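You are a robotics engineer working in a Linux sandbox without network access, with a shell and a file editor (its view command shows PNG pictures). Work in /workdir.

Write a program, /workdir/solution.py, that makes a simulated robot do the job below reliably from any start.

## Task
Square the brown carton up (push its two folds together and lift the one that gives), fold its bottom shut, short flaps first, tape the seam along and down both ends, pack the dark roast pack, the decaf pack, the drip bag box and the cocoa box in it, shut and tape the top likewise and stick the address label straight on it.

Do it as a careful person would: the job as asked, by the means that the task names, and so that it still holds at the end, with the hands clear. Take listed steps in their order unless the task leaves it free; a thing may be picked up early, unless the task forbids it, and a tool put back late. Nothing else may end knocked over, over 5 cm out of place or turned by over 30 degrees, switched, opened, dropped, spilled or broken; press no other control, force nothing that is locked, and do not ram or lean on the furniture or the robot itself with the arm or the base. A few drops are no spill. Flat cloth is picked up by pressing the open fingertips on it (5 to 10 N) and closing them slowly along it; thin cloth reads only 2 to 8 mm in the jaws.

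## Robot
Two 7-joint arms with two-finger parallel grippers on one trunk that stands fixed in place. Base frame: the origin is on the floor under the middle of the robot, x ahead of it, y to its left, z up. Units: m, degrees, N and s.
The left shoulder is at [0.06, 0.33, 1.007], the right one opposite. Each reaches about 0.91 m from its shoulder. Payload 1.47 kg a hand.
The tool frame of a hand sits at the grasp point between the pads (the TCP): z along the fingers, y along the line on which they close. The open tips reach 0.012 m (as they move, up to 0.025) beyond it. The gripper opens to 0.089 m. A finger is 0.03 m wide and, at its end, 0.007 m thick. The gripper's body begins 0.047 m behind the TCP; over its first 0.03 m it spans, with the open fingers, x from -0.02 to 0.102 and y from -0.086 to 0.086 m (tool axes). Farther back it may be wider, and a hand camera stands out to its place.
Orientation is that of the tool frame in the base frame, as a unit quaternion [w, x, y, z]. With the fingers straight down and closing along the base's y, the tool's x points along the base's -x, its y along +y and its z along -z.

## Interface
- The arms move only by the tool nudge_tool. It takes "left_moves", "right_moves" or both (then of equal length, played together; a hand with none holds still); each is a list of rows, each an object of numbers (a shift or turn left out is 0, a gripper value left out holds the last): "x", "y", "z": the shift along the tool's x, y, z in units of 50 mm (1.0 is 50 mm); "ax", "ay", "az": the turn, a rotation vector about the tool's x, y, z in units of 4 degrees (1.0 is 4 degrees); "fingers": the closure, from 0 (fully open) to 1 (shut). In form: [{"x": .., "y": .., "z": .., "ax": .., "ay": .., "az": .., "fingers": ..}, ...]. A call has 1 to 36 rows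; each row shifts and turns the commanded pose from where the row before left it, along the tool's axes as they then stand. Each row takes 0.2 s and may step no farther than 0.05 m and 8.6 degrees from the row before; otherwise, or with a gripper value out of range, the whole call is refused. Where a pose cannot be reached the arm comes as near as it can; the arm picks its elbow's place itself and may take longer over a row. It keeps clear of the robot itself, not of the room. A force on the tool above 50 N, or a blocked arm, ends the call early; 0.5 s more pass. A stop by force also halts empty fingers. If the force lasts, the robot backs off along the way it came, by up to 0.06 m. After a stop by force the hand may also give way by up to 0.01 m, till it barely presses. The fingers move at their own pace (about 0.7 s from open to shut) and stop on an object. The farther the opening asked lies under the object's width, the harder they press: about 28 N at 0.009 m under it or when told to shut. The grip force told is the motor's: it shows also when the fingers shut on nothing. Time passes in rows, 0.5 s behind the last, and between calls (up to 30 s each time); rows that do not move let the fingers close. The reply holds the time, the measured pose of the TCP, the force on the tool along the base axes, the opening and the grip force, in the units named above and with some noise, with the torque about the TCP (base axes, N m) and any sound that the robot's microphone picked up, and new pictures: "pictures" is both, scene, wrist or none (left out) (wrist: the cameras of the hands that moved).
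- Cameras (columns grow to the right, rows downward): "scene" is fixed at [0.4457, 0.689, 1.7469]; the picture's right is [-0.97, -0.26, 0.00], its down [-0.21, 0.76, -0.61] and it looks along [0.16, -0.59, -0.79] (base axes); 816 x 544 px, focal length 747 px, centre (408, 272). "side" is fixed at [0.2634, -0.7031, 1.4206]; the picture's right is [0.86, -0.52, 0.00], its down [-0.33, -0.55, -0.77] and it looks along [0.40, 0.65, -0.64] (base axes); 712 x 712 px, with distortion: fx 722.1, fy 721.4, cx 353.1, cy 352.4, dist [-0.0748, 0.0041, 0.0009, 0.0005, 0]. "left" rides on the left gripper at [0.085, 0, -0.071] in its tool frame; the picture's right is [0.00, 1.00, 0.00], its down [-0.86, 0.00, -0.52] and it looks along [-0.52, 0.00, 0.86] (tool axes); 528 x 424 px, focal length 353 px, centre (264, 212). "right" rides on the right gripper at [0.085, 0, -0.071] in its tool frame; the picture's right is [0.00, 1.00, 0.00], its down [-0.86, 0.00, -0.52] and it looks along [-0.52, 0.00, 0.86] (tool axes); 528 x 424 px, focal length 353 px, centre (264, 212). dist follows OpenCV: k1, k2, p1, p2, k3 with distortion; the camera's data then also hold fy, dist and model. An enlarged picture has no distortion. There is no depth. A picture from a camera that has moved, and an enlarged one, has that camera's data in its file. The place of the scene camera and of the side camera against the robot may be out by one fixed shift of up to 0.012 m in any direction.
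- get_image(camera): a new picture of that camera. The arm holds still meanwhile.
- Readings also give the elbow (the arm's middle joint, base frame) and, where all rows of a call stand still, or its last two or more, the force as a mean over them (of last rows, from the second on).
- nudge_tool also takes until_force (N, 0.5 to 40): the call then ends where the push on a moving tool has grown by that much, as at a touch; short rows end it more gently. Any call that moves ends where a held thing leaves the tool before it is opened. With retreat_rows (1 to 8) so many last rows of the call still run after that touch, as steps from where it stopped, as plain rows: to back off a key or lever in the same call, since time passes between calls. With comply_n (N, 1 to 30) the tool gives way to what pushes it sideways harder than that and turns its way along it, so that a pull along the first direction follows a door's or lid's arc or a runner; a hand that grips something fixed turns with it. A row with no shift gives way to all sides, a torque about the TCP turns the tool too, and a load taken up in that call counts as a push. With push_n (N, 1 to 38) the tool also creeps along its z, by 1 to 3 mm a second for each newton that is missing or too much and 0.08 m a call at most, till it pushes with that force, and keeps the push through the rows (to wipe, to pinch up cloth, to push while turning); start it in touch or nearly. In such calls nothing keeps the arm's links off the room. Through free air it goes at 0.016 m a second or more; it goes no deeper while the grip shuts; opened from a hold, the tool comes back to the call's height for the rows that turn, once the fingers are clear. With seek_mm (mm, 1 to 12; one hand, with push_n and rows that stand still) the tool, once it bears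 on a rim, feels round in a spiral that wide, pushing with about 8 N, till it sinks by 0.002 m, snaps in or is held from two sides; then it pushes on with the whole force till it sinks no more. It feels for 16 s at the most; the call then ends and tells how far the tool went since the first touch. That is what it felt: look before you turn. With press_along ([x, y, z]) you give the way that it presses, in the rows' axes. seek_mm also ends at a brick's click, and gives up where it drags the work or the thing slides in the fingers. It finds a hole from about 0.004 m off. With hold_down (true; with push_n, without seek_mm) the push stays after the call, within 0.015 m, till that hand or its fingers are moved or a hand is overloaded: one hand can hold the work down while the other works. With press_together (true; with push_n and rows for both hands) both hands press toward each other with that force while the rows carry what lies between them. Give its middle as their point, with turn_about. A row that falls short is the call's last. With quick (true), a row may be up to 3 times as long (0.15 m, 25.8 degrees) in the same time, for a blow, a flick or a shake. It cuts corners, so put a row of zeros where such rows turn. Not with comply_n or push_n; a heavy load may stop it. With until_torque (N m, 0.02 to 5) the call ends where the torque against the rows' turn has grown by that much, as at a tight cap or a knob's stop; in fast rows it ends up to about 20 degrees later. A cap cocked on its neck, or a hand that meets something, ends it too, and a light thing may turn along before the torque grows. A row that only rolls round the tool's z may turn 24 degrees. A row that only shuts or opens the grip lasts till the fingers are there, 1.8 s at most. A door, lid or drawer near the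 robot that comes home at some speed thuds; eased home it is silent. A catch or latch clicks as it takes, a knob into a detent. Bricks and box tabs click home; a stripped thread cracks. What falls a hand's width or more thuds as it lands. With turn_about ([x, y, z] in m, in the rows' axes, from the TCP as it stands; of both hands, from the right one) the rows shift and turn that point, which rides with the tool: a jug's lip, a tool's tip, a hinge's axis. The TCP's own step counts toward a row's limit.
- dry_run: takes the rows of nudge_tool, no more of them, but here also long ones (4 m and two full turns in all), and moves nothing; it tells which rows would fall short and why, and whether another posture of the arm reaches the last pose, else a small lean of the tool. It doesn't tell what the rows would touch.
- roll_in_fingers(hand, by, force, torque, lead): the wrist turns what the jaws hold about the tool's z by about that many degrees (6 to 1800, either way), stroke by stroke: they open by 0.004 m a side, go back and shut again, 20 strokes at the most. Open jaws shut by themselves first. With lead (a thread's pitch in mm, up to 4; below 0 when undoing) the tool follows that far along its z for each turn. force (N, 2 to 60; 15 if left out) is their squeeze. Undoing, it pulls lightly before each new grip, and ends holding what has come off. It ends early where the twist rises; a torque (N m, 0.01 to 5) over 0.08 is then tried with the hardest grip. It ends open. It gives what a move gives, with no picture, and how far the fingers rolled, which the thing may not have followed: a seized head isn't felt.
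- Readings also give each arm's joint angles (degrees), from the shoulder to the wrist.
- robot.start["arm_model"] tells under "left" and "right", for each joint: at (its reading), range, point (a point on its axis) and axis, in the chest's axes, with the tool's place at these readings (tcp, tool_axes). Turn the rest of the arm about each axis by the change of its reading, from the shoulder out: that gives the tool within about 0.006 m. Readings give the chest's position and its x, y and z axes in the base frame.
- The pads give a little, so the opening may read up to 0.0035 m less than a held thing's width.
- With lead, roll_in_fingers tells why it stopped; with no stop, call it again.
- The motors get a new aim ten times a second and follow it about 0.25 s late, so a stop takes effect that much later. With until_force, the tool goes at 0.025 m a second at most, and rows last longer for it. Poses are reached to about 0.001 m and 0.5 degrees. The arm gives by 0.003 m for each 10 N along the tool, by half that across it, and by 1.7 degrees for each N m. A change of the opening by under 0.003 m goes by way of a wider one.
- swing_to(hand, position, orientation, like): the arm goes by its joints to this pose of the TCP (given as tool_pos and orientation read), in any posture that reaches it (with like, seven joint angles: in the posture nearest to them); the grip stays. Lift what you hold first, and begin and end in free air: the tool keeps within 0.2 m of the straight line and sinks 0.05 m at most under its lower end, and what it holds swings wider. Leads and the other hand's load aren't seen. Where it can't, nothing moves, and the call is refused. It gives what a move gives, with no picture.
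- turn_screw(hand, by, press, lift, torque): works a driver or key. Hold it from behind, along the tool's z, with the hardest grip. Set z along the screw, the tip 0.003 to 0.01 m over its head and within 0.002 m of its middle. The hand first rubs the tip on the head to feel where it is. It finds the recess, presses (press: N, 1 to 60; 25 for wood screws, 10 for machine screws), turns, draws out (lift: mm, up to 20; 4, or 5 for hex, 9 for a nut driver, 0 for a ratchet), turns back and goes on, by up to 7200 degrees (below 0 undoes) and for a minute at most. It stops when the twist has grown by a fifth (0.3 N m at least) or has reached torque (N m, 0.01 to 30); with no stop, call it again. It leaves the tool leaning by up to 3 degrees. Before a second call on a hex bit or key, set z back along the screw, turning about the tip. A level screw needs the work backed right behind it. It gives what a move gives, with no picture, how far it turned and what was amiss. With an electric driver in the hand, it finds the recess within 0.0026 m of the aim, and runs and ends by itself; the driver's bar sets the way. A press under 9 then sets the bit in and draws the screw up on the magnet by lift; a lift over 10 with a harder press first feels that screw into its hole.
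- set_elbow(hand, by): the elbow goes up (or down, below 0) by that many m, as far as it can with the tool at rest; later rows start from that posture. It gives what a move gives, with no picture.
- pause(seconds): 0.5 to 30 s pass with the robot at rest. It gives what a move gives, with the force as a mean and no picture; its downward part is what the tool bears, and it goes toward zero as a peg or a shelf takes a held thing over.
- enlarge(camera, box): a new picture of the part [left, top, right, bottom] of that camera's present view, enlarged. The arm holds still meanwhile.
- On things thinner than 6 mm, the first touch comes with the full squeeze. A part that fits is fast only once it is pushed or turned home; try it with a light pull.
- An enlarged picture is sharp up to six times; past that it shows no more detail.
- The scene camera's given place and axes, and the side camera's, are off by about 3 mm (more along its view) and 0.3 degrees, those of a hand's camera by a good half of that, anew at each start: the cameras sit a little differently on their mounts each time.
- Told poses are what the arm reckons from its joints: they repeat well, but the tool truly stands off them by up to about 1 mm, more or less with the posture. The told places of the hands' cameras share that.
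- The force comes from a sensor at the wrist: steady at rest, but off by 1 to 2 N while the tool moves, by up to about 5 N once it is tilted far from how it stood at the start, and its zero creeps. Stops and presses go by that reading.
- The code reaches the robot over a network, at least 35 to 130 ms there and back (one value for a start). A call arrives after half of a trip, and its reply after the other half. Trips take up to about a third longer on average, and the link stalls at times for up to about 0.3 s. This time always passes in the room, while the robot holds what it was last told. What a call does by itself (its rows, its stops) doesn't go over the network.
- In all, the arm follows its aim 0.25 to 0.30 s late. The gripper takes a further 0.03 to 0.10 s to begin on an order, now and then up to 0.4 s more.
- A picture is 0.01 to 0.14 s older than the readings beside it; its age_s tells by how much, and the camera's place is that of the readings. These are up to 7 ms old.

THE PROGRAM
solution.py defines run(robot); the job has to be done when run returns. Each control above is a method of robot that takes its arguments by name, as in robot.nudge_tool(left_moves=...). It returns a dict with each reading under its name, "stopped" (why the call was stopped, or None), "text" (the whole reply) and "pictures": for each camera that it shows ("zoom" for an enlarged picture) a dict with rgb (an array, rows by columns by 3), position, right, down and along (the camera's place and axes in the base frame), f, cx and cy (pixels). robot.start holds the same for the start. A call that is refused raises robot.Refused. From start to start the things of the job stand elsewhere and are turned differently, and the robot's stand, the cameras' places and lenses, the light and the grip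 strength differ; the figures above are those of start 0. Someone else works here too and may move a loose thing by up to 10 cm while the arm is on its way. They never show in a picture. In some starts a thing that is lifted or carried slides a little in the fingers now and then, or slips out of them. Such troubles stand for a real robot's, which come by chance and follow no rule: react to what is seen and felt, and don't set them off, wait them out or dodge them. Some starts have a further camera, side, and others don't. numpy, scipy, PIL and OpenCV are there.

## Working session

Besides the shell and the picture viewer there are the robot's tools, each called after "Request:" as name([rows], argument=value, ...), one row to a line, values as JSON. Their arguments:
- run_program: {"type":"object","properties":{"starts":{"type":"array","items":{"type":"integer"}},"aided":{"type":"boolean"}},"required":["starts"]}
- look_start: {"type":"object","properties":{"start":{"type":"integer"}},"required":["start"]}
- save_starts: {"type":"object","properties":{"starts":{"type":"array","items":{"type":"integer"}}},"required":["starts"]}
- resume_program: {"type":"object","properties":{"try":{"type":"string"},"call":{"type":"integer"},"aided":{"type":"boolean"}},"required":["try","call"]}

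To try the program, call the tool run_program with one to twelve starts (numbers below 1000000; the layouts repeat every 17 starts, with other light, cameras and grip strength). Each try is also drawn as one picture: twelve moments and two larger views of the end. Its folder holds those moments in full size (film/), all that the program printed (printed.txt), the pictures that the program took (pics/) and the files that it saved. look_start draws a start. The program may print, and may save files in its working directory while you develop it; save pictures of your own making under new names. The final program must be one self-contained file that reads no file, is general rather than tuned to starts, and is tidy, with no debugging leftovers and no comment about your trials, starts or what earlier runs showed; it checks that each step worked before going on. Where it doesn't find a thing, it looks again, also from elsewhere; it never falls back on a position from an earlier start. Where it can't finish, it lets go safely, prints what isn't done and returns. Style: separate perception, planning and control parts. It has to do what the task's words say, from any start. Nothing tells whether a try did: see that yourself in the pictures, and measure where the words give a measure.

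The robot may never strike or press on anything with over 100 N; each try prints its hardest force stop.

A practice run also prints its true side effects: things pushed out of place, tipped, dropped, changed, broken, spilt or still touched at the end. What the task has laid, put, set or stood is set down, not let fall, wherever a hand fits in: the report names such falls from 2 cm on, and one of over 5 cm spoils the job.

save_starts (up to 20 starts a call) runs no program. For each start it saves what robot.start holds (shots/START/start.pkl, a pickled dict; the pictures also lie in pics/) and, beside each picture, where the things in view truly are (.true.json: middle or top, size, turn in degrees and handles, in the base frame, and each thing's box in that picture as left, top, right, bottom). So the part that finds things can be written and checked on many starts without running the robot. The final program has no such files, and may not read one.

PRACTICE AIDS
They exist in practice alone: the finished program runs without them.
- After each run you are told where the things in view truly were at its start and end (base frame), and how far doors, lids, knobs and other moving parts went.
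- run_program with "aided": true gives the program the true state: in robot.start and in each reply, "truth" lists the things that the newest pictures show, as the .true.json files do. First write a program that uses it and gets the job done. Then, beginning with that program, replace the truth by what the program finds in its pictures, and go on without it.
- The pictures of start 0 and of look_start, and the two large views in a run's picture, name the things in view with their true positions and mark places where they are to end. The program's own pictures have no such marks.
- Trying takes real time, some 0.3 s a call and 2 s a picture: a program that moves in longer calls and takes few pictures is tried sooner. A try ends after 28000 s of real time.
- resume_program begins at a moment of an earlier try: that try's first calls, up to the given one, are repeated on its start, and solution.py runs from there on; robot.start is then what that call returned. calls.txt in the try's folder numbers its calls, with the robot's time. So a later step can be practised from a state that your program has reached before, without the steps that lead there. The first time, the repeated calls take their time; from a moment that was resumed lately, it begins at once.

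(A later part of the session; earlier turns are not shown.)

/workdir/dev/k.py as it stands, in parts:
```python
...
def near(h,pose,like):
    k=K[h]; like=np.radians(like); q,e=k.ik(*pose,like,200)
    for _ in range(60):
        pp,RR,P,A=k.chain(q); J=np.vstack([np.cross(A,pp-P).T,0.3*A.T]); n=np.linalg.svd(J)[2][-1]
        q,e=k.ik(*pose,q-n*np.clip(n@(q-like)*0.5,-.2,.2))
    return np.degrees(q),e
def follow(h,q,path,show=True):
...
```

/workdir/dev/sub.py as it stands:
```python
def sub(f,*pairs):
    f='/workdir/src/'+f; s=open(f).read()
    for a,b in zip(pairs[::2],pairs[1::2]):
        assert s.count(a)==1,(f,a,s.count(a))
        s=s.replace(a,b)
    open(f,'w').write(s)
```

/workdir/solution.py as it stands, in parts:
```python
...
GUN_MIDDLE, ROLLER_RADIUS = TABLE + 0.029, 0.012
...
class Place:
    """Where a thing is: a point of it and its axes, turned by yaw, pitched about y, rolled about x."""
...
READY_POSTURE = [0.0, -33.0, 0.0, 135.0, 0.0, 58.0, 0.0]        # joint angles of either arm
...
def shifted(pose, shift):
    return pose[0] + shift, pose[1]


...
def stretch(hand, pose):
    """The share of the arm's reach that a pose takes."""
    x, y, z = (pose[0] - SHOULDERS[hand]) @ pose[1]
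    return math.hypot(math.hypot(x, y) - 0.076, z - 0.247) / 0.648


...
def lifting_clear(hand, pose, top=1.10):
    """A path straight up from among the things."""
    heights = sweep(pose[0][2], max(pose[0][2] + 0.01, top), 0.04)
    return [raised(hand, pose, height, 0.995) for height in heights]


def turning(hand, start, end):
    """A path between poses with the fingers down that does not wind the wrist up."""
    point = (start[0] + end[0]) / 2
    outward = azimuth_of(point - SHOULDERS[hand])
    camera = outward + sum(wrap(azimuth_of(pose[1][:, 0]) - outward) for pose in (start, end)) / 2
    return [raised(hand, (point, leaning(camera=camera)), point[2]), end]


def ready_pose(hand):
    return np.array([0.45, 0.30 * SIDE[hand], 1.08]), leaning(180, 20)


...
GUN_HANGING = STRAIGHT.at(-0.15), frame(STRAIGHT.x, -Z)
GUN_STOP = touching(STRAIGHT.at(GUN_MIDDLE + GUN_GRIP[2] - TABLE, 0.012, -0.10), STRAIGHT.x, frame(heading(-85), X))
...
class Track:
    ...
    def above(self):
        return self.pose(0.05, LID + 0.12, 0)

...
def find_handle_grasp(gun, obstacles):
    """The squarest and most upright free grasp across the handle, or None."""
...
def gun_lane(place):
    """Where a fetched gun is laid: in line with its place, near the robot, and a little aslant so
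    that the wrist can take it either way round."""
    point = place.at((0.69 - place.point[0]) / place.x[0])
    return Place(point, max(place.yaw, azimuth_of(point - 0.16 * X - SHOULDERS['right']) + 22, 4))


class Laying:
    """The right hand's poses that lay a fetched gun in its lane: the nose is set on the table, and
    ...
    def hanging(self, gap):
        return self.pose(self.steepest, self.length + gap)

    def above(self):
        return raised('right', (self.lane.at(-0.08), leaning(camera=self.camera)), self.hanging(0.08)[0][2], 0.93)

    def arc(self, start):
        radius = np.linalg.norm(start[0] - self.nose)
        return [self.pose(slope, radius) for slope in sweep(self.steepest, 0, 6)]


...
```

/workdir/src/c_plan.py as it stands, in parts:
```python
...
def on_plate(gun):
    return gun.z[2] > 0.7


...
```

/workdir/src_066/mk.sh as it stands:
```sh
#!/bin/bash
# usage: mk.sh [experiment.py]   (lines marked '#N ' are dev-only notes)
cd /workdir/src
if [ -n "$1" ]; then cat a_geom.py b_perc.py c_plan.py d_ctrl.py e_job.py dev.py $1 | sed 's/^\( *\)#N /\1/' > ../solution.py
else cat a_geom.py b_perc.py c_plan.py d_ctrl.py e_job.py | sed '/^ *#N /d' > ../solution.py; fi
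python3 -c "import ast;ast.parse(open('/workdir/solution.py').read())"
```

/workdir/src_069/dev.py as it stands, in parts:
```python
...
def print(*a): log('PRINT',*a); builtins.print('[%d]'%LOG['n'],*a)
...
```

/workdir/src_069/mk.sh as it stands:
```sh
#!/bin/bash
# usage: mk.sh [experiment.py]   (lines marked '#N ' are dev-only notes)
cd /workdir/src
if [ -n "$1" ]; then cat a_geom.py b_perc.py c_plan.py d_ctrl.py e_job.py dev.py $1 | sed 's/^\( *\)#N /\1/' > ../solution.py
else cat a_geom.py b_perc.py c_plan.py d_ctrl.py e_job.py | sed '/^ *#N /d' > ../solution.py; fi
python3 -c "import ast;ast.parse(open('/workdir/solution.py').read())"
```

```bash
cd /workdir && cat > /tmp/t1.py <<'EOF'
exec(open('/workdir/dev/k.py').read())
for place in (Place((0.72,-0.56,GUN_MIDDLE),5),Place((0.83,-0.40,GUN_MIDDLE),-10),Place((0.70,-0.60,GUN_MIDDLE),-12)):
  lane=gun_lane(place)
  print('lane',lane.point,lane.yaw)
  for gun in (Place((0.7,-0.3,0.769),70,0,0),Place((0.7,-0.3,0.769),-120,0,0),Place((0.7,-0.3,0.767),40,0,180),Place((0.7,-0.3,0.767),170,0,180),Place((0.7,-0.3,0.794),10,-21,-90),Place((0.7,-0.3,0.798),10,-7,90)):
    g=find_handle_grasp(gun,[])
    if g is None: print('no grasp'); continue
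    L=Laying(gun,g,lane)
    q,e=near('right',ready_pose('right'),READY_POSTURE)
    up=lifting_clear('right',g,L.above()[0][2])
    path=turning('right',ready_pose('right'),up[-1])+up[:0:-1]+[g]+up+turning('right',up[-1],L.above())+[L.hanging(0.07),L.hanging(-0.03)]+L.arc(L.hanging(-0.01))
    end=shifted(path[-1],0.01*Z-0.05*lane.x); lc=lifting_clear('right',end)
    path+=[end]+lc+turning('right',lc[-1],ready_pose('right'))
    import io,contextlib
    b=io.StringIO()
    with contextlib.redirect_stdout(b): out=follow('right',q,path)
    print(' gun',gun.yaw,gun.roll,'cam',round(L.camera),'max stretch %.2f'%max(stretch('right',p) for p in path),'above',L.above()[0],'maxq',np.abs(out).max(0).round(),[l for l in b.getvalue().splitlines() if 'ERR' in l][:3])
print(stretch('left',GUN_STOP),stretch('right',GUN_HANGING),GUN_HANGING[0])
EOF
python3 /tmp/t1.py; awk 'length>125{print FILENAME": "FNR": "length}' solution.py
```

```text
lane [ 0.69  -0.563  0.769] 5.0
 gun 70.0 0 cam 185 max stretch 0.99 above [ 0.61 -0.57  0.98] maxq [ 17.  57.  17. 135.  11.  91. 150.] []
 gun -120.0 0 cam 185 max stretch 0.99 above [ 0.61 -0.57  0.98] maxq [ 34.  59.  43. 134.  28.  92. 145.] []
 gun 40.0 180 cam 185 max stretch 0.92 above [ 0.61  -0.57   1.098] maxq [ 28.  39.  33. 135.  99.  88. 144.] []
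 gun 170.0 180 cam 5 max stretch 0.98 above [ 0.61  -0.57   1.098] maxq [ 72.  64.  58. 135.  79.  92. 114.] []
 gun 10.0 -90 cam 185 max stretch 0.92 above [ 0.61  -0.57   1.098] maxq [149.  43. 153. 134.  87.  87. 173.] []
 gun 10.0 90 cam 5 max stretch 0.92 above [ 0.61  -0.57   1.098] maxq [ 50.  44.  51. 134.  81.  87. 107.] []
lane [ 0.69  -0.375  0.769] 16.49294979683272
 gun 70.0 0 cam 196 max stretch 0.93 above [ 0.613 -0.398  0.98 ] maxq [ 16.  46.  11. 135.   9.  87. 155.] []
 gun -120.0 0 cam 196 max stretch 0.99 above [ 0.613 -0.398  0.98 ] maxq [ 39.  55.  37. 134.  23.  89. 150.] []
 gun 40.0 180 cam 196 max stretch 0.91 above [ 0.613 -0.398  1.098] maxq [ 25.  34.  23. 135. 108.  90. 152.] []
 gun 170.0 180 cam 16 max stretch 0.98 above [ 0.613 -0.398  1.098] maxq [104.  70. 120. 115. 164.  93. 173.] ['[ 0.506 -0.457  1.022] [ -57   51   87   79  128  -93 -173] el [ 0.228 -0.494  1.19 ] ERR 0.014', '[ 0.506 -0.457  1.061] [ -58   46   87   78  131  -93 -173] el [ 0.217 -0.485  1.207] ERR 0.032', '[ 0.506 -0.457  1.1  ] [ -60   42   88   77  134  -93 -173] el [ 0.206 -0.475  1.222] ERR 0.050']
 gun 10.0 -90 cam 196 max stretch 0.91 above [ 0.613 -0.398  1.098] maxq [158.  41. 159. 141.  97.  90. 173.] []
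 gun 10.0 90 cam 16 max stretch 0.91 above [ 0.613 -0.398  1.098] maxq [ 42.  37.  35. 135.  94.  89. 117.] []
lane [ 0.69  -0.598  0.769] 4.0
 gun 70.0 0 cam 184 max stretch 1.01 above [ 0.61  -0.603  0.98 ] maxq [ 28.  68.  15. 135.  10.  93. 151.] ['[ 0.711 -0.622  0.896] [-24  68  -3  23   3  89 151] el [ 0.326 -0.449  1.069] ERR 0.002']
 gun -120.0 0 cam 184 max stretch 1.01 above [ 0.61  -0.603  0.98 ] maxq [ 23.  68.  38. 135.  24.  93. 151.] ['[ 0.711 -0.622  0.896] [-23  68  -7  23   6  89 151] el [ 0.326 -0.449  1.069] ERR 0.002']
 gun 40.0 180 cam 184 max stretch 0.92 above [ 0.61  -0.603  1.098] maxq [ 27.  42.  35. 135.  96.  89. 142.] []
 gun 170.0 180 cam 4 max stretch 0.98 above [ 0.61  -0.603  1.098] maxq [ 71.  64.  53. 135.  74.  92. 109.] []
 gun 10.0 -90 cam 184 max stretch 0.93 above [ 0.61  -0.603  1.098] maxq [146.  46. 150. 134.  84.  87. 170.] []
 gun 10.0 90 cam 4 max stretch 0.93 above [ 0.61  -0.603  1.098] maxq [ 51.  47.  61. 134.  77.  87. 104.] []
0.8243548399729826 0.7185802447317692 [ 0.584 -0.331  1.22 ]
```

```bash
cd /workdir && PYTHONPATH=dev python3 -c "
from sub import sub
sub('c_plan.py','(50, 0) if on_plate(gun)','(45, 14) if on_plate(gun)')
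sub('x12.py','except Trouble as e:','except (Trouble,GivenUp) as e:')
" && python3 /tmp/t1.py | grep -c ERR; src/mk.sh x12.py
```

```text
1
```

Request:
run_program(starts=[18,19,20,22,23,24,26,27], aided=true)

```text
start 18: the program ran to its end; ended at 257 s after 160 calls; force stops 0; side effects: none; picture: runs/070_start18/film.png
truly, at the start (base frame, m): brown carton middle [0.68, 0.035, 0.742], turned -90.0 degrees; dark roast pack middle [0.588, 0.385, 0.762], turned -69.0 degrees; brown carton inside top [0.63, 0.035, 0.838], turned -90.0 degrees; decaf pack middle [0.585, -0.332, 0.762], turned -2.0 degrees; drip bag box middle [0.543, 0.261, 0.76], turned -33.0 degrees; cocoa box middle [0.693, -0.322, 0.761], turned -1.0 degrees; address label middle [0.678, 0.335, 0.815], turned -90.0 degrees; brown carton back bottom flap middle [0.576, -0.155, 0.752], turned to 0.0 degrees (shut 90.0, open 0.0); brown carton right bottom flap middle [0.58, -0.17, 0.745], turned to -0.0 degrees (shut 90.0, open 0.0); brown carton left bottom flap middle [0.58, 0.05, 0.749], turned to 0.0 degrees (shut 90.0, open 0.0); brown carton front bottom flap middle [0.576, 0.035, 0.742], turned to 0.0 degrees (shut 90.0, open 0.0); brown carton back wall middle [0.68, -0.155, 0.752], turned to 178.0 degrees (shut 90.0, open 0.0); brown carton right wall middle [0.68, -0.17, 0.745], turned to 2.0 degrees (shut 90.0, open 0.0); brown carton left wall middle [0.68, 0.05, 0.749], turned to 2.0 degrees (shut 90.0, open 0.0); label feeder middle [0.706, 0.335, 0.777], turned -90.0 degrees
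truly, at the end (base frame, m): brown carton middle [0.68, 0.035, 0.742], turned -90.0 degrees; dark roast pack middle [0.588, 0.385, 0.762], turned -69.0 degrees; brown carton inside top [0.63, 0.035, 0.838], turned -90.0 degrees; decaf pack middle [0.553, -0.365, 0.762], turned -21.0 degrees; drip bag box middle [0.543, 0.261, 0.76], turned -33.0 degrees; cocoa box middle [0.768, -0.298, 0.761], turned -1.0 degrees; address label middle [0.678, 0.335, 0.815], turned -90.0 degrees; brown carton back bottom flap middle [0.576, -0.155, 0.752], turned to 0.3 degrees (shut 90.0, open 0.0); brown carton right bottom flap middle [0.58, -0.17, 0.745], turned to 0.0 degrees (shut 90.0, open 0.0); label feeder middle [0.706, 0.335, 0.777], turned -90.0 degrees; red tape gun middle [0.678, -0.418, 0.769], turned -61.0 degrees; brown carton back wall middle [0.68, -0.155, 0.752], turned to 178.0 degrees (shut 90.0, open 0.0); brown carton right wall middle [0.68, -0.17, 0.745], turned to 2.0 degrees (shut 90.0, open 0.0); brown carton left bottom flap middle [0.58, 0.05, 0.749], turned to 0.0 degrees (shut 90.0, open 0.0); brown carton front bottom flap middle [0.576, 0.035, 0.742], turned to 0.0 degrees (shut 90.0, open 0.0)
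truly, parts that move: brown carton back bottom flap turns from 90 (shut) to 0 (open) degrees: 0 at the start, 0 to 0.3 on the way, 0.3 at the end; brown carton right bottom flap turns from 90 (shut) to 0 (open) degrees: -0 at the start, -0 to 0.1 on the way, 0 at the end; brown carton left bottom flap turns from 90 (shut) to 0 (open) degrees: 0 at the start, 0 to 0 on the way, 0 at the end; brown carton front bottom flap turns from 90 (shut) to 0 (open) degrees: 0 at the start, 0 to 0 on the way, 0 at the end; brown carton back wall turns from 90 (shut) to 0 (open) degrees: 178 at the start, 178 to 178 on the way, 178 at the end; brown carton right wall turns from 90 (shut) to 0 (open) degrees: 2 at the start, 2 to 2 on the way, 2 at the end; brown carton left wall turns from 90 (shut) to 0 (open) degrees: 2 at the start, 2 to 2 on the way, 2 at the end; brown carton right top flap turns from 90 (shut) to 0 (open) degrees: -0 at the start, -0 to -0 on the way, 0 at the end
[30] DROP 0 tilt from [660 -360 1050] -> [681 -345 783] yaw -60 tilt 24
[89] While fetching the tape gun: the fingers have missed the handle.
[109] While fetching the tape gun: the fingers have missed the handle.
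[130] While fetching the tape gun: the fingers have missed the handle.
[150] While fetching the tape gun: the fingers have missed the handle.
[156]    FAILED fetching the tape gun has not worked in 6 tries

start 19: the program ran to its end; ended at 375 s after 201 calls; force stops 0; side effects: none; picture: runs/070_start19/film.png
truly, at the start (base frame, m): brown carton middle [0.68, -0.015, 0.742], turned -90.0 degrees; dark roast pack middle [0.54, 0.241, 0.762], turned -98.0 degrees; brown carton inside top [0.63, -0.015, 0.838], turned -90.0 degrees; decaf pack middle [0.585, -0.382, 0.762], turned -2.0 degrees; drip bag box middle [0.715, 0.162, 0.76], turned -3.0 degrees; cocoa box middle [0.741, -0.373, 0.761], turned -12.0 degrees; address label middle [0.678, 0.285, 0.815], turned -90.0 degrees; brown carton left bottom flap middle [0.58, 0.0, 0.749], turned to 0.0 degrees (shut 90.0, open 0.0); label feeder middle [0.706, 0.285, 0.777], turned -90.0 degrees; brown carton front bottom flap middle [0.576, -0.015, 0.742], turned to 0.0 degrees (shut 90.0, open 0.0); brown carton left wall middle [0.68, 0.0, 0.749], turned to 2.0 degrees (shut 90.0, open 0.0)
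truly, at the end (base frame, m): brown carton middle [0.681, -0.013, 0.742], turned -91.0 degrees; dark roast pack middle [0.54, 0.241, 0.762], turned -98.0 degrees; brown carton inside top [0.631, -0.012, 0.838], turned -91.0 degrees; decaf pack middle [0.518, -0.455, 0.762], turned -68.0 degrees; drip bag box middle [0.738, 0.176, 0.76], turned -3.0 degrees; cocoa box middle [0.756, -0.363, 0.761], turned -19.0 degrees; address label middle [0.678, 0.285, 0.815], turned -90.0 degrees; brown carton back bottom flap middle [0.575, -0.201, 0.752], turned to -0.2 degrees (shut 90.0, open 0.0); brown carton right bottom flap middle [0.579, -0.217, 0.745], turned to 0.5 degrees (shut 90.0, open 0.0); label feeder middle [0.706, 0.285, 0.777], turned -90.0 degrees; brown carton back wall middle [0.679, -0.202, 0.752], turned to 178.0 degrees (shut 90.0, open 0.0); brown carton right wall middle [0.679, -0.218, 0.745], turned to 2.0 degrees (shut 90.0, open 0.0)
truly, parts that move: brown carton left bottom flap turns from 90 (shut) to 0 (open) degrees: 0 at the start, 0 to 0.3 on the way, 0.2 at the end; brown carton front bottom flap turns from 90 (shut) to 0 (open) degrees: 0 at the start, 0 to 0.2 on the way, 0.1 at the end; brown carton left wall turns from 90 (shut) to 0 (open) degrees: 2 at the start, 2 to 2 on the way, 2 at the end; brown carton left top flap turns from 90 (shut) to 0 (open) degrees: 0 at the start, 0 to 0.3 on the way, 0.3 at the end; brown carton front top flap turns from 90 (shut) to 0 (open) degrees: 0 at the start, 0 to 0 on the way, -0 at the end; brown carton back wall turns from 90 (shut) to 0 (open) degrees: 178 at the start, 178 to 178 on the way, 178 at the end; brown carton back top flap turns from 90 (shut) to 0 (open) degrees: 0 at the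 start, 0 to 0.3 on the way, 0.3 at the end; brown carton right wall turns from 90 (shut) to 0 (open) degrees: 2 at the start, 2 to 2 on the way, 2 at the end
[43] DROP 0 way from [644 -395 1098] -> [534 -127 779] yaw 19 tilt 173
[75] While fetching the tape gun: it has slipped out of the fingers.
[83]    fetched [714 -520 769] yaw -6 tilt 0
[96] DROP 1 hang from [607 -330 1218] -> [627 -328 1176] yaw 65 tilt 94
[136]    fetched [661 -516 769] yaw 11 tilt 0
[148] DROP 2 tilt from [661 -360 1049] -> [760 -280 790] yaw -36 tilt 24
[189]    fetched [680 -518 769] yaw 13 tilt 0
[197]    FAILED it has slipped out of the fingers

start 20: the program ran to its end; ended at 684 s after 370 calls; force stops 0; side effects: parcel gun on the floor; picture: runs/070_start20/film.png
truly, at the start (base frame, m): brown carton middle [0.648, 0.022, 0.742], turned -88.0 degrees; dark roast pack middle [0.567, 0.272, 0.762], turned -90.0 degrees; brown carton inside top [0.598, 0.02, 0.838], turned -88.0 degrees; decaf pack middle [0.601, -0.317, 0.762], turned -10.0 degrees; drip bag box middle [0.706, 0.206, 0.76], turned -176.0 degrees; cocoa box middle [0.77, -0.325, 0.761], turned -153.0 degrees; address label middle [0.642, 0.326, 0.815], turned -90.0 degrees; label feeder middle [0.67, 0.325, 0.777], turned -90.0 degrees; brown carton left bottom flap middle [0.547, 0.033, 0.749], turned to 0.0 degrees (shut 90.0, open 0.0); brown carton front bottom flap middle [0.544, 0.018, 0.742], turned to 0.0 degrees (shut 90.0, open 0.0); brown carton back bottom flap middle [0.551, -0.172, 0.752], turned to 0.0 degrees (shut 90.0, open 0.0); brown carton right bottom flap middle [0.555, -0.187, 0.745], turned to -0.0 degrees (shut 90.0, open 0.0); brown carton left wall middle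 [0.647, 0.037, 0.749], turned to 2.0 degrees (shut 90.0, open 0.0); brown carton back wall middle [0.654, -0.168, 0.752], turned to 178.0 degrees (shut 90.0, open 0.0); brown carton right wall middle [0.655, -0.183, 0.745], turned to 2.0 degrees (shut 90.0, open 0.0); brown carton left top flap middle [0.747, 0.04, 0.749], turned to 0.0 degrees (shut 90.0, open 0.0)
truly, at the end (base frame, m): brown carton middle [0.626, 0.054, 0.742], turned -78.0 degrees; dark roast pack middle [0.567, 0.272, 0.762], turned -90.0 degrees; brown carton inside top [0.578, 0.043, 0.838], turned -78.0 degrees; decaf pack middle [0.531, -0.333, 0.762], turned 1.0 degrees; drip bag box middle [0.707, 0.21, 0.76], turned -165.0 degrees; cocoa box middle [0.803, -0.254, 0.761], turned 160.0 degrees; address label middle [0.642, 0.326, 0.815], turned -90.0 degrees; brown carton back bottom flap middle [0.565, -0.154, 0.752], turned to 0.0 degrees (shut 90.0, open 0.0); label feeder middle [0.67, 0.325, 0.777], turned -90.0 degrees; brown carton right bottom flap middle [0.572, -0.168, 0.745], turned to 0.0 degrees (shut 90.0, open 0.0); brown carton left bottom flap middle [0.526, 0.047, 0.749], turned to 0.0 degrees (shut 90.0, open 0.0); brown carton back wall middle [0.666, -0.132, 0.752], turned to 178.0 degrees (shut 90.0, open 0.0); brown carton right wall middle [0.67, -0.147, 0.745], turned to 2.0 degrees (shut 90.0, open 0.0); brown carton front bottom flap middle [0.525, 0.032, 0.742], turned to 0.0 degrees (shut 90.0, open 0.0); brown carton left wall middle [0.623, 0.068, 0.749], turned to 2.0 degrees (shut 90.0, open 0.0)
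truly, parts that move: brown carton left bottom flap turns from 90 (shut) to 0 (open) degrees: 0 at the start, 0 to 0 on the way, 0 at the end; brown carton front bottom flap turns from 90 (shut) to 0 (open) degrees: 0 at the start, 0 to 0 on the way, 0 at the end; brown carton back bottom flap turns from 90 (shut) to 0 (open) degrees: 0 at the start, 0 to 0 on the way, 0 at the end; brown carton right bottom flap turns from 90 (shut) to 0 (open) degrees: -0 at the start, -0 to -0 on the way, 0 at the end; brown carton left wall turns from 90 (shut) to 0 (open) degrees: 2 at the start, 2 to 2 on the way, 2 at the end; brown carton back wall turns from 90 (shut) to 0 (open) degrees: 178 at the start, 178 to 178 on the way, 178 at the end; brown carton right wall turns from 90 (shut) to 0 (open) degrees: 2 at the start, 2 to 2 on the way, 2 at the end; brown carton left top flap turns from 90 (shut) to 0 (open) degrees: 0 at the start, 0 to 0 on the way, 0 at the end
[51] DROP 0 return from [655 -464 1038] -> [679 -573 769] yaw 73 tilt 0
[84]    fetched [680 -504 769] yaw 12 tilt 0
[97] DROP 1 hang from [632 -330 1219] -> [651 -332 1177] yaw -74 tilt 90
[137]    fetched [645 -511 769] yaw 12 tilt 0
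[157] DROP 2 straight from [660 -380 1121] -> [795 -338 796] yaw -115 tilt 90
[222] While fetching the tape gun: the tape gun cannot be found.
[254] While fetching the tape gun: the tape gun cannot be found.
[287] While fetching the tape gun: the fingers have missed the handle.
[319] While fetching the tape gun: the tape gun cannot be found.
[354] While fetching the tape gun: it cannot be reached.
[366]    FAILED fetching the tape gun has not worked in 6 tries

start 22: the program ran to its end; ended at 361 s after 188 calls; force stops 0; side effects: none; picture: runs/070_start22/film.png
truly, at the start (base frame, m): brown carton middle [0.641, -0.076, 0.742], turned -97.0 degrees; dark roast pack middle [0.542, 0.22, 0.762], turned -98.0 degrees; brown carton inside top [0.592, -0.071, 0.838], turned -97.0 degrees; decaf pack middle [0.588, -0.423, 0.762], turned -7.0 degrees; drip bag box middle [0.798, 0.073, 0.76], turned 0.0 degrees; cocoa box middle [0.696, -0.443, 0.761], turned -1.0 degrees; address label middle [0.68, 0.266, 0.815], turned -86.0 degrees; brown carton back bottom flap middle [0.516, -0.253, 0.752], turned to 0.0 degrees (shut 90.0, open 0.0); brown carton right bottom flap middle [0.518, -0.269, 0.745], turned to -0.0 degrees (shut 90.0, open 0.0); brown carton front bottom flap middle [0.538, -0.065, 0.742], turned to 0.0 degrees (shut 90.0, open 0.0); brown carton left bottom flap middle [0.543, -0.05, 0.749], turned to 0.0 degrees (shut 90.0, open 0.0); brown carton back wall middle [0.619, -0.265, 0.752], turned to 178.0 degrees (shut 90.0, open 0.0); brown carton right wall middle [0.617, -0.28, 0.745], turned to 2.0 degrees (shut 90.0, open 0.0); brown carton left wall middle [0.643, -0.061, 0.749], turned to 2.0 degrees (shut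 90.0, open 0.0); brown carton back top flap middle [0.722, -0.277, 0.752], turned to 0.0 degrees (shut 90.0, open 0.0); brown carton right top flap middle [0.717, -0.292, 0.745], turned to -0.0 degrees (shut 90.0, open 0.0)
truly, at the end (base frame, m): brown carton middle [0.633, -0.064, 0.742], turned -92.0 degrees; dark roast pack middle [0.542, 0.22, 0.762], turned -98.0 degrees; brown carton inside top [0.583, -0.062, 0.839], turned -92.0 degrees; decaf pack middle [0.563, -0.506, 0.762], turned -14.0 degrees; drip bag box middle [0.798, 0.073, 0.76], turned 0.0 degrees; cocoa box middle [0.747, -0.396, 0.761], turned 2.0 degrees; address label middle [0.68, 0.266, 0.815], turned -86.0 degrees; brown carton back bottom flap middle [0.522, -0.25, 0.753], turned to -0.9 degrees (shut 90.0, open 0.0); brown carton right bottom flap middle [0.525, -0.265, 0.746], turned to 1.0 degrees (shut 90.0, open 0.0); brown carton back wall middle [0.625, -0.254, 0.752], turned to 178.0 degrees (shut 90.0, open 0.0); brown carton right wall middle [0.625, -0.269, 0.745], turned to 2.0 degrees (shut 90.0, open 0.0); label feeder middle [0.708, 0.267, 0.777], turned -86.0 degrees; brown carton front bottom flap middle [0.529, -0.06, 0.742], turned to -0.0 degrees (shut 90.0, open 0.0); brown carton left bottom flap middle [0.534, -0.045, 0.749], turned to 0.1 degrees (shut 90.0, open 0.0); brown carton back top flap middle [0.729, -0.258, 0.752], turned to -0.3 degrees (shut 90.0, open 0.0)
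truly, parts that move: brown carton back bottom flap turns from 90 (shut) to 0 (open) degrees: 0 at the start, -0.9 to 0 on the way, -0.9 at the end; brown carton right bottom flap turns from 90 (shut) to 0 (open) degrees: -0 at the start, -0 to 1 on the way, 1 at the end; brown carton front bottom flap turns from 90 (shut) to 0 (open) degrees: 0 at the start, 0 to 0 on the way, -0 at the end; brown carton left bottom flap turns from 90 (shut) to 0 (open) degrees: 0 at the start, 0 to 0.1 on the way, 0.1 at the end; brown carton back wall turns from 90 (shut) to 0 (open) degrees: 178 at the start, 178 to 178 on the way, 178 at the end; brown carton right wall turns from 90 (shut) to 0 (open) degrees: 2 at the start, 2 to 2 on the way, 2 at the end; brown carton left wall turns from 90 (shut) to 0 (open) degrees: 2 at the start, 2 to 2 on the way, 2 at the end; brown carton back top flap turns from 90 (shut) to 0 (open) degrees: 0 at the start, -0.3 to 0 on the way, -0.3 at the end
[39] DROP 0 return from [638 -500 1037] -> [783 -485 769] yaw -29 tilt 0
[92]    fetched [681 -582 769] yaw 5 tilt 0
[105] DROP 1 hang from [609 -332 1219] -> [628 -330 1175] yaw 69 tilt 95
[146]    fetched [656 -581 769] yaw 4 tilt 0
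[170] DROP 2 return from [628 -559 996] -> [658 -552 769] yaw -8 tilt 0
[177]    fetched [658 -552 769] yaw -8 tilt 0
[184]    FAILED the fingers have missed the handle

start 23: the program ran to its end; ended at 370 s after 224 calls; force stops 0; side effects: none; picture: runs/070_start23/film.png
truly, at the start (base frame, m): brown carton middle [0.68, -0.065, 0.742], turned -90.0 degrees; dark roast pack middle [0.547, 0.092, 0.762], turned 17.0 degrees; brown carton inside top [0.63, -0.065, 0.838], turned -90.0 degrees; decaf pack middle [0.585, -0.432, 0.762], turned -2.0 degrees; drip bag box middle [0.715, 0.112, 0.76], turned -3.0 degrees; cocoa box middle [0.71, -0.432, 0.761], turned 2.0 degrees; address label middle [0.678, 0.235, 0.815], turned -90.0 degrees; brown carton back bottom flap middle [0.576, -0.255, 0.752], turned to 0.0 degrees (shut 90.0, open 0.0); brown carton right bottom flap middle [0.58, -0.27, 0.745], turned to -0.0 degrees (shut 90.0, open 0.0); brown carton back wall middle [0.68, -0.255, 0.752], turned to 178.0 degrees (shut 90.0, open 0.0); brown carton front bottom flap middle [0.576, -0.065, 0.742], turned to 0.0 degrees (shut 90.0, open 0.0); brown carton right wall middle [0.68, -0.27, 0.745], turned to 2.0 degrees (shut 90.0, open 0.0); brown carton left bottom flap middle [0.58, -0.05, 0.749], turned to 0.0 degrees (shut 90.0, open 0.0); brown carton left wall middle [0.68, -0.05, 0.749], turned to 2.0 degrees (shut 90.0, open 0.0)
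truly, at the end (base frame, m): brown carton middle [0.68, -0.066, 0.746], turned -90.0 degrees; dark roast pack middle [0.567, 0.166, 0.762], turned 17.0 degrees; brown carton inside top [0.631, -0.069, 0.842], turned -90.0 degrees; decaf pack middle [0.585, -0.432, 0.762], turned -2.0 degrees; drip bag box middle [0.734, 0.131, 0.76], turned -3.0 degrees; cocoa box middle [0.763, -0.413, 0.761], turned 6.0 degrees; address label middle [0.678, 0.235, 0.815], turned -90.0 degrees; brown carton back bottom flap middle [0.576, -0.256, 0.749], turned to 0.1 degrees (shut 90.0, open 0.0); brown carton right bottom flap middle [0.58, -0.271, 0.742], turned to 0.2 degrees (shut 90.0, open 0.0); label feeder middle [0.706, 0.235, 0.777], turned -90.0 degrees; brown carton back wall middle [0.68, -0.256, 0.749], turned to 178.0 degrees (shut 90.0, open 0.0); brown carton right wall middle [0.68, -0.271, 0.742], turned to 2.0 degrees (shut 90.0, open 0.0); brown carton front bottom flap middle [0.577, -0.066, 0.746], turned to 0.2 degrees (shut 90.0, open 0.0); brown carton left bottom flap middle [0.58, -0.051, 0.753], turned to 0.1 degrees (shut 90.0, open 0.0)
truly, parts that move: brown carton back bottom flap turns from 90 (shut) to 0 (open) degrees: 0 at the start, 0 to 0.1 on the way, 0.1 at the end; brown carton right bottom flap turns from 90 (shut) to 0 (open) degrees: -0 at the start, -0 to 0.2 on the way, 0.2 at the end; brown carton back wall turns from 90 (shut) to 0 (open) degrees: 178 at the start, 178 to 178 on the way, 178 at the end; brown carton front bottom flap turns from 90 (shut) to 0 (open) degrees: 0 at the start, 0 to 0.2 on the way, 0.2 at the end; brown carton right wall turns from 90 (shut) to 0 (open) degrees: 2 at the start, 2 to 2 on the way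, 2 at the end; brown carton left bottom flap turns from 90 (shut) to 0 (open) degrees: 0 at the start, 0 to 0.1 on the way, 0.1 at the end; brown carton left wall turns from 90 (shut) to 0 (open) degrees: 2 at the start, 2 to 2 on the way, 2 at the end; brown carton left top flap turns from 90 (shut) to 0 (open) degrees: 0 at the start, -0.2 to 0 on the way, -0.2 at the end
[62] DROP 0 straight from [654 -361 1134] -> [688 -217 780] yaw -50 tilt 177
[164] While fetching the tape gun: it cannot be reached.
[186] While fetching the tape gun: it cannot be reached.
[208] While fetching the tape gun: it cannot be reached.
[220]    FAILED fetching the tape gun has not worked in 6 tries

start 24: the program ran to its end; ended at 746 s after 432 calls; force stops 0; side effects: parcel decaf on the floor; picture: runs/070_start24/film.png
truly, at the start (base frame, m): brown carton middle [0.655, 0.1, 0.742], turned -90.0 degrees; dark roast pack middle [0.588, 0.28, 0.762], turned -95.0 degrees; brown carton inside top [0.605, 0.099, 0.838], turned -90.0 degrees; decaf pack middle [0.587, -0.27, 0.762], turned -26.0 degrees; drip bag box middle [0.876, 0.254, 0.76], turned -134.0 degrees; cocoa box middle [0.754, -0.317, 0.761], turned -1.0 degrees; address label middle [0.636, 0.43, 0.815], turned -94.0 degrees; label feeder middle [0.664, 0.429, 0.777], turned -94.0 degrees; brown carton left bottom flap middle [0.555, 0.114, 0.749], turned to 0.0 degrees (shut 90.0, open 0.0); brown carton left wall middle [0.654, 0.115, 0.749], turned to 2.0 degrees (shut 90.0, open 0.0); brown carton front bottom flap middle [0.551, 0.099, 0.742], turned to 0.0 degrees (shut 90.0, open 0.0); brown carton left top flap middle [0.754, 0.115, 0.749], turned to 0.0 degrees (shut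 90.0, open 0.0); red tape gun middle [0.679, -0.435, 0.769], turned -2.0 degrees; brown carton front top flap middle [0.758, 0.1, 0.742], turned to 0.0 degrees (shut 90.0, open 0.0)
truly, at the end (base frame, m): brown carton middle [0.648, 0.077, 0.746], turned -116.0 degrees; dark roast pack middle [0.59, 0.285, 0.762], turned -98.0 degrees; brown carton inside top [0.602, 0.095, 0.842], turned -116.0 degrees; decaf pack middle [0.374, -0.537, 0.027], turned 87.0 degrees; drip bag box middle [0.876, 0.254, 0.76], turned -134.0 degrees; cocoa box middle [0.858, -0.227, 0.761], turned -37.0 degrees; address label middle [0.636, 0.43, 0.815], turned -94.0 degrees; brown carton left bottom flap middle [0.565, 0.134, 0.753], turned to 0.3 degrees (shut 90.0, open 0.0); brown carton front bottom flap middle [0.555, 0.122, 0.746], turned to 0.1 degrees (shut 90.0, open 0.0); label feeder middle [0.664, 0.429, 0.777], turned -94.0 degrees; brown carton right wall middle [0.558, -0.108, 0.742], turned to 2.0 degrees (shut 90.0, open 0.0); brown carton back wall middle [0.565, -0.094, 0.749], turned to 178.0 degrees (shut 90.0, open 0.0); brown carton right bottom flap middle [0.469, -0.064, 0.742], turned to 0.1 degrees (shut 90.0, open 0.0); brown carton back bottom flap middle [0.472, -0.049, 0.749], turned to 0.2 degrees (shut 90.0, open 0.0); brown carton right top flap middle [0.648, -0.151, 0.742], turned to -0.0 degrees (shut 90.0, open 0.0); brown carton back top flap middle [0.658, -0.14, 0.749], turned to 0.3 degrees (shut 90.0, open 0.0)
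truly, parts that move: brown carton left bottom flap turns from 90 (shut) to 0 (open) degrees: 0 at the start, 0 to 0.3 on the way, 0.3 at the end; brown carton left wall turns from 90 (shut) to 0 (open) degrees: 2 at the start, 2 to 2 on the way, 2 at the end; brown carton front bottom flap turns from 90 (shut) to 0 (open) degrees: 0 at the start, 0 to 0.1 on the way, 0.1 at the end; brown carton left top flap turns from 90 (shut) to 0 (open) degrees: 0 at the start, 0 to 0.3 on the way, 0.3 at the end; brown carton front top flap turns from 90 (shut) to 0 (open) degrees: 0 at the start, 0 to 0 on the way, -0 at the end; brown carton back bottom flap turns from 90 (shut) to 0 (open) degrees: 0 at the start, 0 to 0.4 on the way, 0.2 at the end; brown carton back wall turns from 90 (shut) to 0 (open) degrees: 178 at the start, 178 to 178 on the way, 178 at the end; brown carton back top flap turns from 90 (shut) to 0 (open) degrees: 0 at the start, 0 to 0.4 on the way, 0.3 at the end
[38] DROP 0 straight from [649 -342 1147] -> [661 -337 769] yaw -108 tilt 0
[84] While fetching the tape gun: it has slipped out of the fingers.
[92]    fetched [743 -485 769] yaw -17 tilt 0
[105] DROP 1 way from [639 -390 1108] -> [625 -273 769] yaw -41 tilt 180
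[157] While fetching the tape gun: it has slipped out of the fingers.
[185] While fetching the tape gun: it has slipped out of the fingers.
[225]    fetched [652 -443 769] yaw 11 tilt 0
[245] DROP 2 straight from [648 -342 1147] -> [783 -254 794] yaw -123 tilt 90
[287]    fetched [631 -490 769] yaw 14 tilt 0
[300] DROP 3 way from [612 -360 1164] -> [789 -276 773] yaw 161 tilt 9
[320] While fetching the tape gun: the fingers have missed the handle.
[341] While fetching the tape gun: the fingers have missed the handle.
[361] While fetching the tape gun: the fingers have missed the handle.
[381] While fetching the tape gun: the fingers have missed the handle.
[402] While fetching the tape gun: the fingers have missed the handle.
[422] While fetching the tape gun: the fingers have missed the handle.
[428]    FAILED fetching the tape gun has not worked in 6 tries

start 26: the program ran to its end; ended at 434 s after 254 calls; force stops 0; side effects: none; picture: runs/070_start26/film.png
truly, at the start (base frame, m): brown carton middle [0.68, 0.035, 0.742], turned -90.0 degrees; dark roast pack middle [0.563, 0.354, 0.762], turned 164.0 degrees; brown carton inside top [0.63, 0.035, 0.838], turned -90.0 degrees; decaf pack middle [0.585, -0.332, 0.762], turned -2.0 degrees; drip bag box middle [0.644, 0.202, 0.76], turned -113.0 degrees; cocoa box middle [0.727, -0.314, 0.761], turned -87.0 degrees; address label middle [0.678, 0.335, 0.815], turned -90.0 degrees; brown carton left bottom flap middle [0.58, 0.05, 0.749], turned to 0.0 degrees (shut 90.0, open 0.0); label feeder middle [0.706, 0.335, 0.777], turned -90.0 degrees; brown carton front bottom flap middle [0.576, 0.035, 0.742], turned to 0.0 degrees (shut 90.0, open 0.0); brown carton left wall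 middle [0.68, 0.05, 0.749], turned to 2.0 degrees (shut 90.0, open 0.0); brown carton back bottom flap middle [0.576, -0.155, 0.752], turned to 0.0 degrees (shut 90.0, open 0.0); brown carton right bottom flap middle [0.58, -0.17, 0.745], turned to -0.0 degrees (shut 90.0, open 0.0)
truly, at the end (base frame, m): brown carton middle [0.68, 0.035, 0.746], turned -90.0 degrees; dark roast pack middle [0.563, 0.354, 0.762], turned 164.0 degrees; brown carton inside top [0.63, 0.031, 0.842], turned -90.0 degrees; decaf pack middle [0.58, -0.335, 0.762], turned -3.0 degrees; drip bag box middle [0.609, 0.211, 0.76], turned -113.0 degrees; cocoa box middle [0.755, -0.313, 0.761], turned -87.0 degrees; address label middle [0.678, 0.335, 0.815], turned -90.0 degrees; brown carton back bottom flap middle [0.576, -0.155, 0.749], turned to 0.2 degrees (shut 90.0, open 0.0); brown carton right bottom flap middle [0.58, -0.17, 0.742], turned to 0.1 degrees (shut 90.0, open 0.0); label feeder middle [0.706, 0.335, 0.777], turned -90.0 degrees; brown carton back wall middle [0.68, -0.155, 0.749], turned to 178.0 degrees (shut 90.0, open 0.0); brown carton right wall middle [0.68, -0.17, 0.742], turned to 2.0 degrees (shut 90.0, open 0.0); red tape gun middle [0.748, -0.15, 0.8], turned -71.0 degrees; brown carton left bottom flap middle [0.58, 0.05, 0.753], turned to 0.2 degrees (shut 90.0, open 0.0); brown carton front bottom flap middle [0.576, 0.035, 0.746], turned to -0.1 degrees (shut 90.0, open 0.0)
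truly, parts that move: brown carton left bottom flap turns from 90 (shut) to 0 (open) degrees: 0 at the start, 0 to 0.2 on the way, 0.2 at the end; brown carton front bottom flap turns from 90 (shut) to 0 (open) degrees: 0 at the start, -0.1 to 0 on the way, -0.1 at the end; brown carton left wall turns from 90 (shut) to 0 (open) degrees: 2 at the start, 2 to 2 on the way, 2 at the end; brown carton back bottom flap turns from 90 (shut) to 0 (open) degrees: 0 at the start, 0 to 0.2 on the way, 0.2 at the end; brown carton right bottom flap turns from 90 (shut) to 0 (open) degrees: -0 at the start, -0 to 0.1 on the way, 0.1 at the end; brown carton left top flap turns from 90 (shut) to 0 (open) degrees: 0 at the start, 0 to 0.2 on the way, 0.2 at the end; brown carton front top flap turns from 90 (shut) to 0 (open) degrees: 0 at the start, 0 to 0 on the way, 0 at the end; brown carton back wall turns from 90 (shut) to 0 (open) degrees: 178 at the start, 178 to 178 on the way, 178 at the end
[51] DROP 0 return from [616 -461 1017] -> [611 -525 767] yaw 31 tilt 176
[90]    fetched [656 -467 769] yaw 10 tilt 0
[103] DROP 1 hang from [608 -333 1220] -> [635 -311 1175] yaw 70 tilt 125
[125] While fetching the tape gun: it cannot be reached.
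[148] While fetching the tape gun: it cannot be reached.
[170] While fetching the tape gun: it cannot be reached.
[193] While fetching the tape gun: it cannot be reached.
[215] While fetching the tape gun: it cannot be reached.
[237] While fetching the tape gun: it cannot be reached.
[250]    FAILED fetching the tape gun has not worked in 6 tries

start 27: the program crashed; ended at 40 s after 29 calls; force stops 0; side effects: none; picture: runs/070_start27/film.png
truly, at the start (base frame, m): brown carton middle [0.669, 0.026, 0.742], turned -88.0 degrees; dark roast pack middle [0.588, 0.24, 0.762], turned 145.0 degrees; brown carton inside top [0.619, 0.023, 0.838], turned -88.0 degrees; decaf pack middle [0.592, -0.315, 0.762], turned -1.0 degrees; drip bag box middle [0.713, 0.191, 0.76], turned -174.0 degrees; cocoa box middle [0.711, -0.32, 0.761], turned -16.0 degrees; address label middle [0.804, 0.328, 0.815], turned -75.0 degrees; brown carton back bottom flap middle [0.573, -0.169, 0.752], turned to 0.0 degrees (shut 90.0, open 0.0); brown carton right bottom flap middle [0.578, -0.184, 0.745], turned to -0.0 degrees (shut 90.0, open 0.0); brown carton back wall middle [0.677, -0.164, 0.752], turned to 178.0 degrees (shut 90.0, open 0.0); brown carton right wall middle [0.678, -0.179, 0.745], turned to 2.0 degrees (shut 90.0, open 0.0); brown carton front bottom flap middle [0.565, 0.021, 0.742], turned to 0.0 degrees (shut 90.0, open 0.0); brown carton left bottom flap middle [0.568, 0.036, 0.749], turned to 0.0 degrees (shut 90.0, open 0.0); brown carton right top flap middle [0.778, -0.175, 0.745], turned to -0.0 degrees (shut 90.0, open 0.0); brown carton back top flap middle [0.781, -0.16, 0.752], turned to 0.0 degrees (shut 90.0, open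 0.0); brown carton left wall middle [0.668, 0.041, 0.749], turned to 2.0 degrees (shut 90.0, open 0.0)
truly, at the end (base frame, m): brown carton middle [0.669, 0.026, 0.742], turned -88.0 degrees; dark roast pack middle [0.588, 0.24, 0.762], turned 145.0 degrees; brown carton inside top [0.619, 0.023, 0.838], turned -88.0 degrees; decaf pack middle [0.592, -0.315, 0.762], turned -1.0 degrees; drip bag box middle [0.735, 0.178, 0.76], turned -174.0 degrees; cocoa box middle [0.781, -0.354, 0.761], turned -16.0 degrees; address label middle [0.804, 0.328, 0.815], turned -75.0 degrees; brown carton right wall middle [0.678, -0.179, 0.745], turned to 2.0 degrees (shut 90.0, open 0.0); brown carton back wall middle [0.677, -0.164, 0.752], turned to 178.0 degrees (shut 90.0, open 0.0); brown carton right top flap middle [0.778, -0.175, 0.745], turned to -0.0 degrees (shut 90.0, open 0.0); red tape gun middle [0.71, -0.495, 0.769], turned 6.0 degrees; brown carton back top flap middle [0.781, -0.16, 0.752], turned to 0.0 degrees (shut 90.0, open 0.0); brown carton right bottom flap middle [0.578, -0.184, 0.745], turned to -0.0 degrees (shut 90.0, open 0.0); brown carton back bottom flap middle [0.573, -0.169, 0.752], turned to 0.0 degrees (shut 90.0, open 0.0); brown carton left wall middle [0.668, 0.041, 0.749], turned to 2.0 degrees (shut 90.0, open 0.0); brown carton left bottom flap middle [0.568, 0.036, 0.749], turned to 0.0 degrees (shut 90.0, open 0.0)
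truly, parts that move: brown carton back bottom flap turns from 90 (shut) to 0 (open) degrees: 0 at the start, 0 to 0 on the way, 0 at the end; brown carton right bottom flap turns from 90 (shut) to 0 (open) degrees: -0 at the start, -0 to -0 on the way, -0 at the end; brown carton back wall turns from 90 (shut) to 0 (open) degrees: 178 at the start, 178 to 178 on the way, 178 at the end; brown carton right wall turns from 90 (shut) to 0 (open) degrees: 2 at the start, 2 to 2 on the way, 2 at the end; brown carton front bottom flap turns from 90 (shut) to 0 (open) degrees: 0 at the start, 0 to 0 on the way, 0 at the end; brown carton left bottom flap turns from 90 (shut) to 0 (open) degrees: 0 at the start, 0 to 0 on the way, 0 at the end; brown carton right top flap turns from 90 (shut) to 0 (open) degrees: -0 at the start, -0 to -0 on the way, -0 at the end; brown carton back top flap turns from 90 (shut) to 0 (open) degrees: 0 at the start, 0 to 0 on the way, 0 at the end
Traceback (most recent call last):
  File "solution.py", line 2210, in run
    _note(robot.start); scene=Scene(Arms(robot)); Survey(scene,'survey').carry_out(); Squaring(scene).make_room(); scene.arms.home()
                                                                                      ~~~~~~~~~~~~~~~~~~~~~~~~~^^
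  File "solution.py", line 1507, in make_room
    self.arms.slide(hand, *slide)
    ~~~~~~~~~~~~~~~^^^^^^^^^^^^^^
  File "solution.py", line 1267, in slide
    depth, push = self.feel(hand, lambda depth: shifted(press, -depth * Z), Z, -0.002, 0.02, 2.0)
                  ~~~~~~~~~^^^^^^^^^^^^^^^^^^^^^^^^^^^^^^^^^^^^^^^^^^^^^^^^^^^^^^^^^^^^^^^^^^^^^^
  File "solution.py", line 1261, in feel
    raise Trouble('the %s hand has met nothing' % hand)
<run_path>.Trouble: the right hand has met nothing
```

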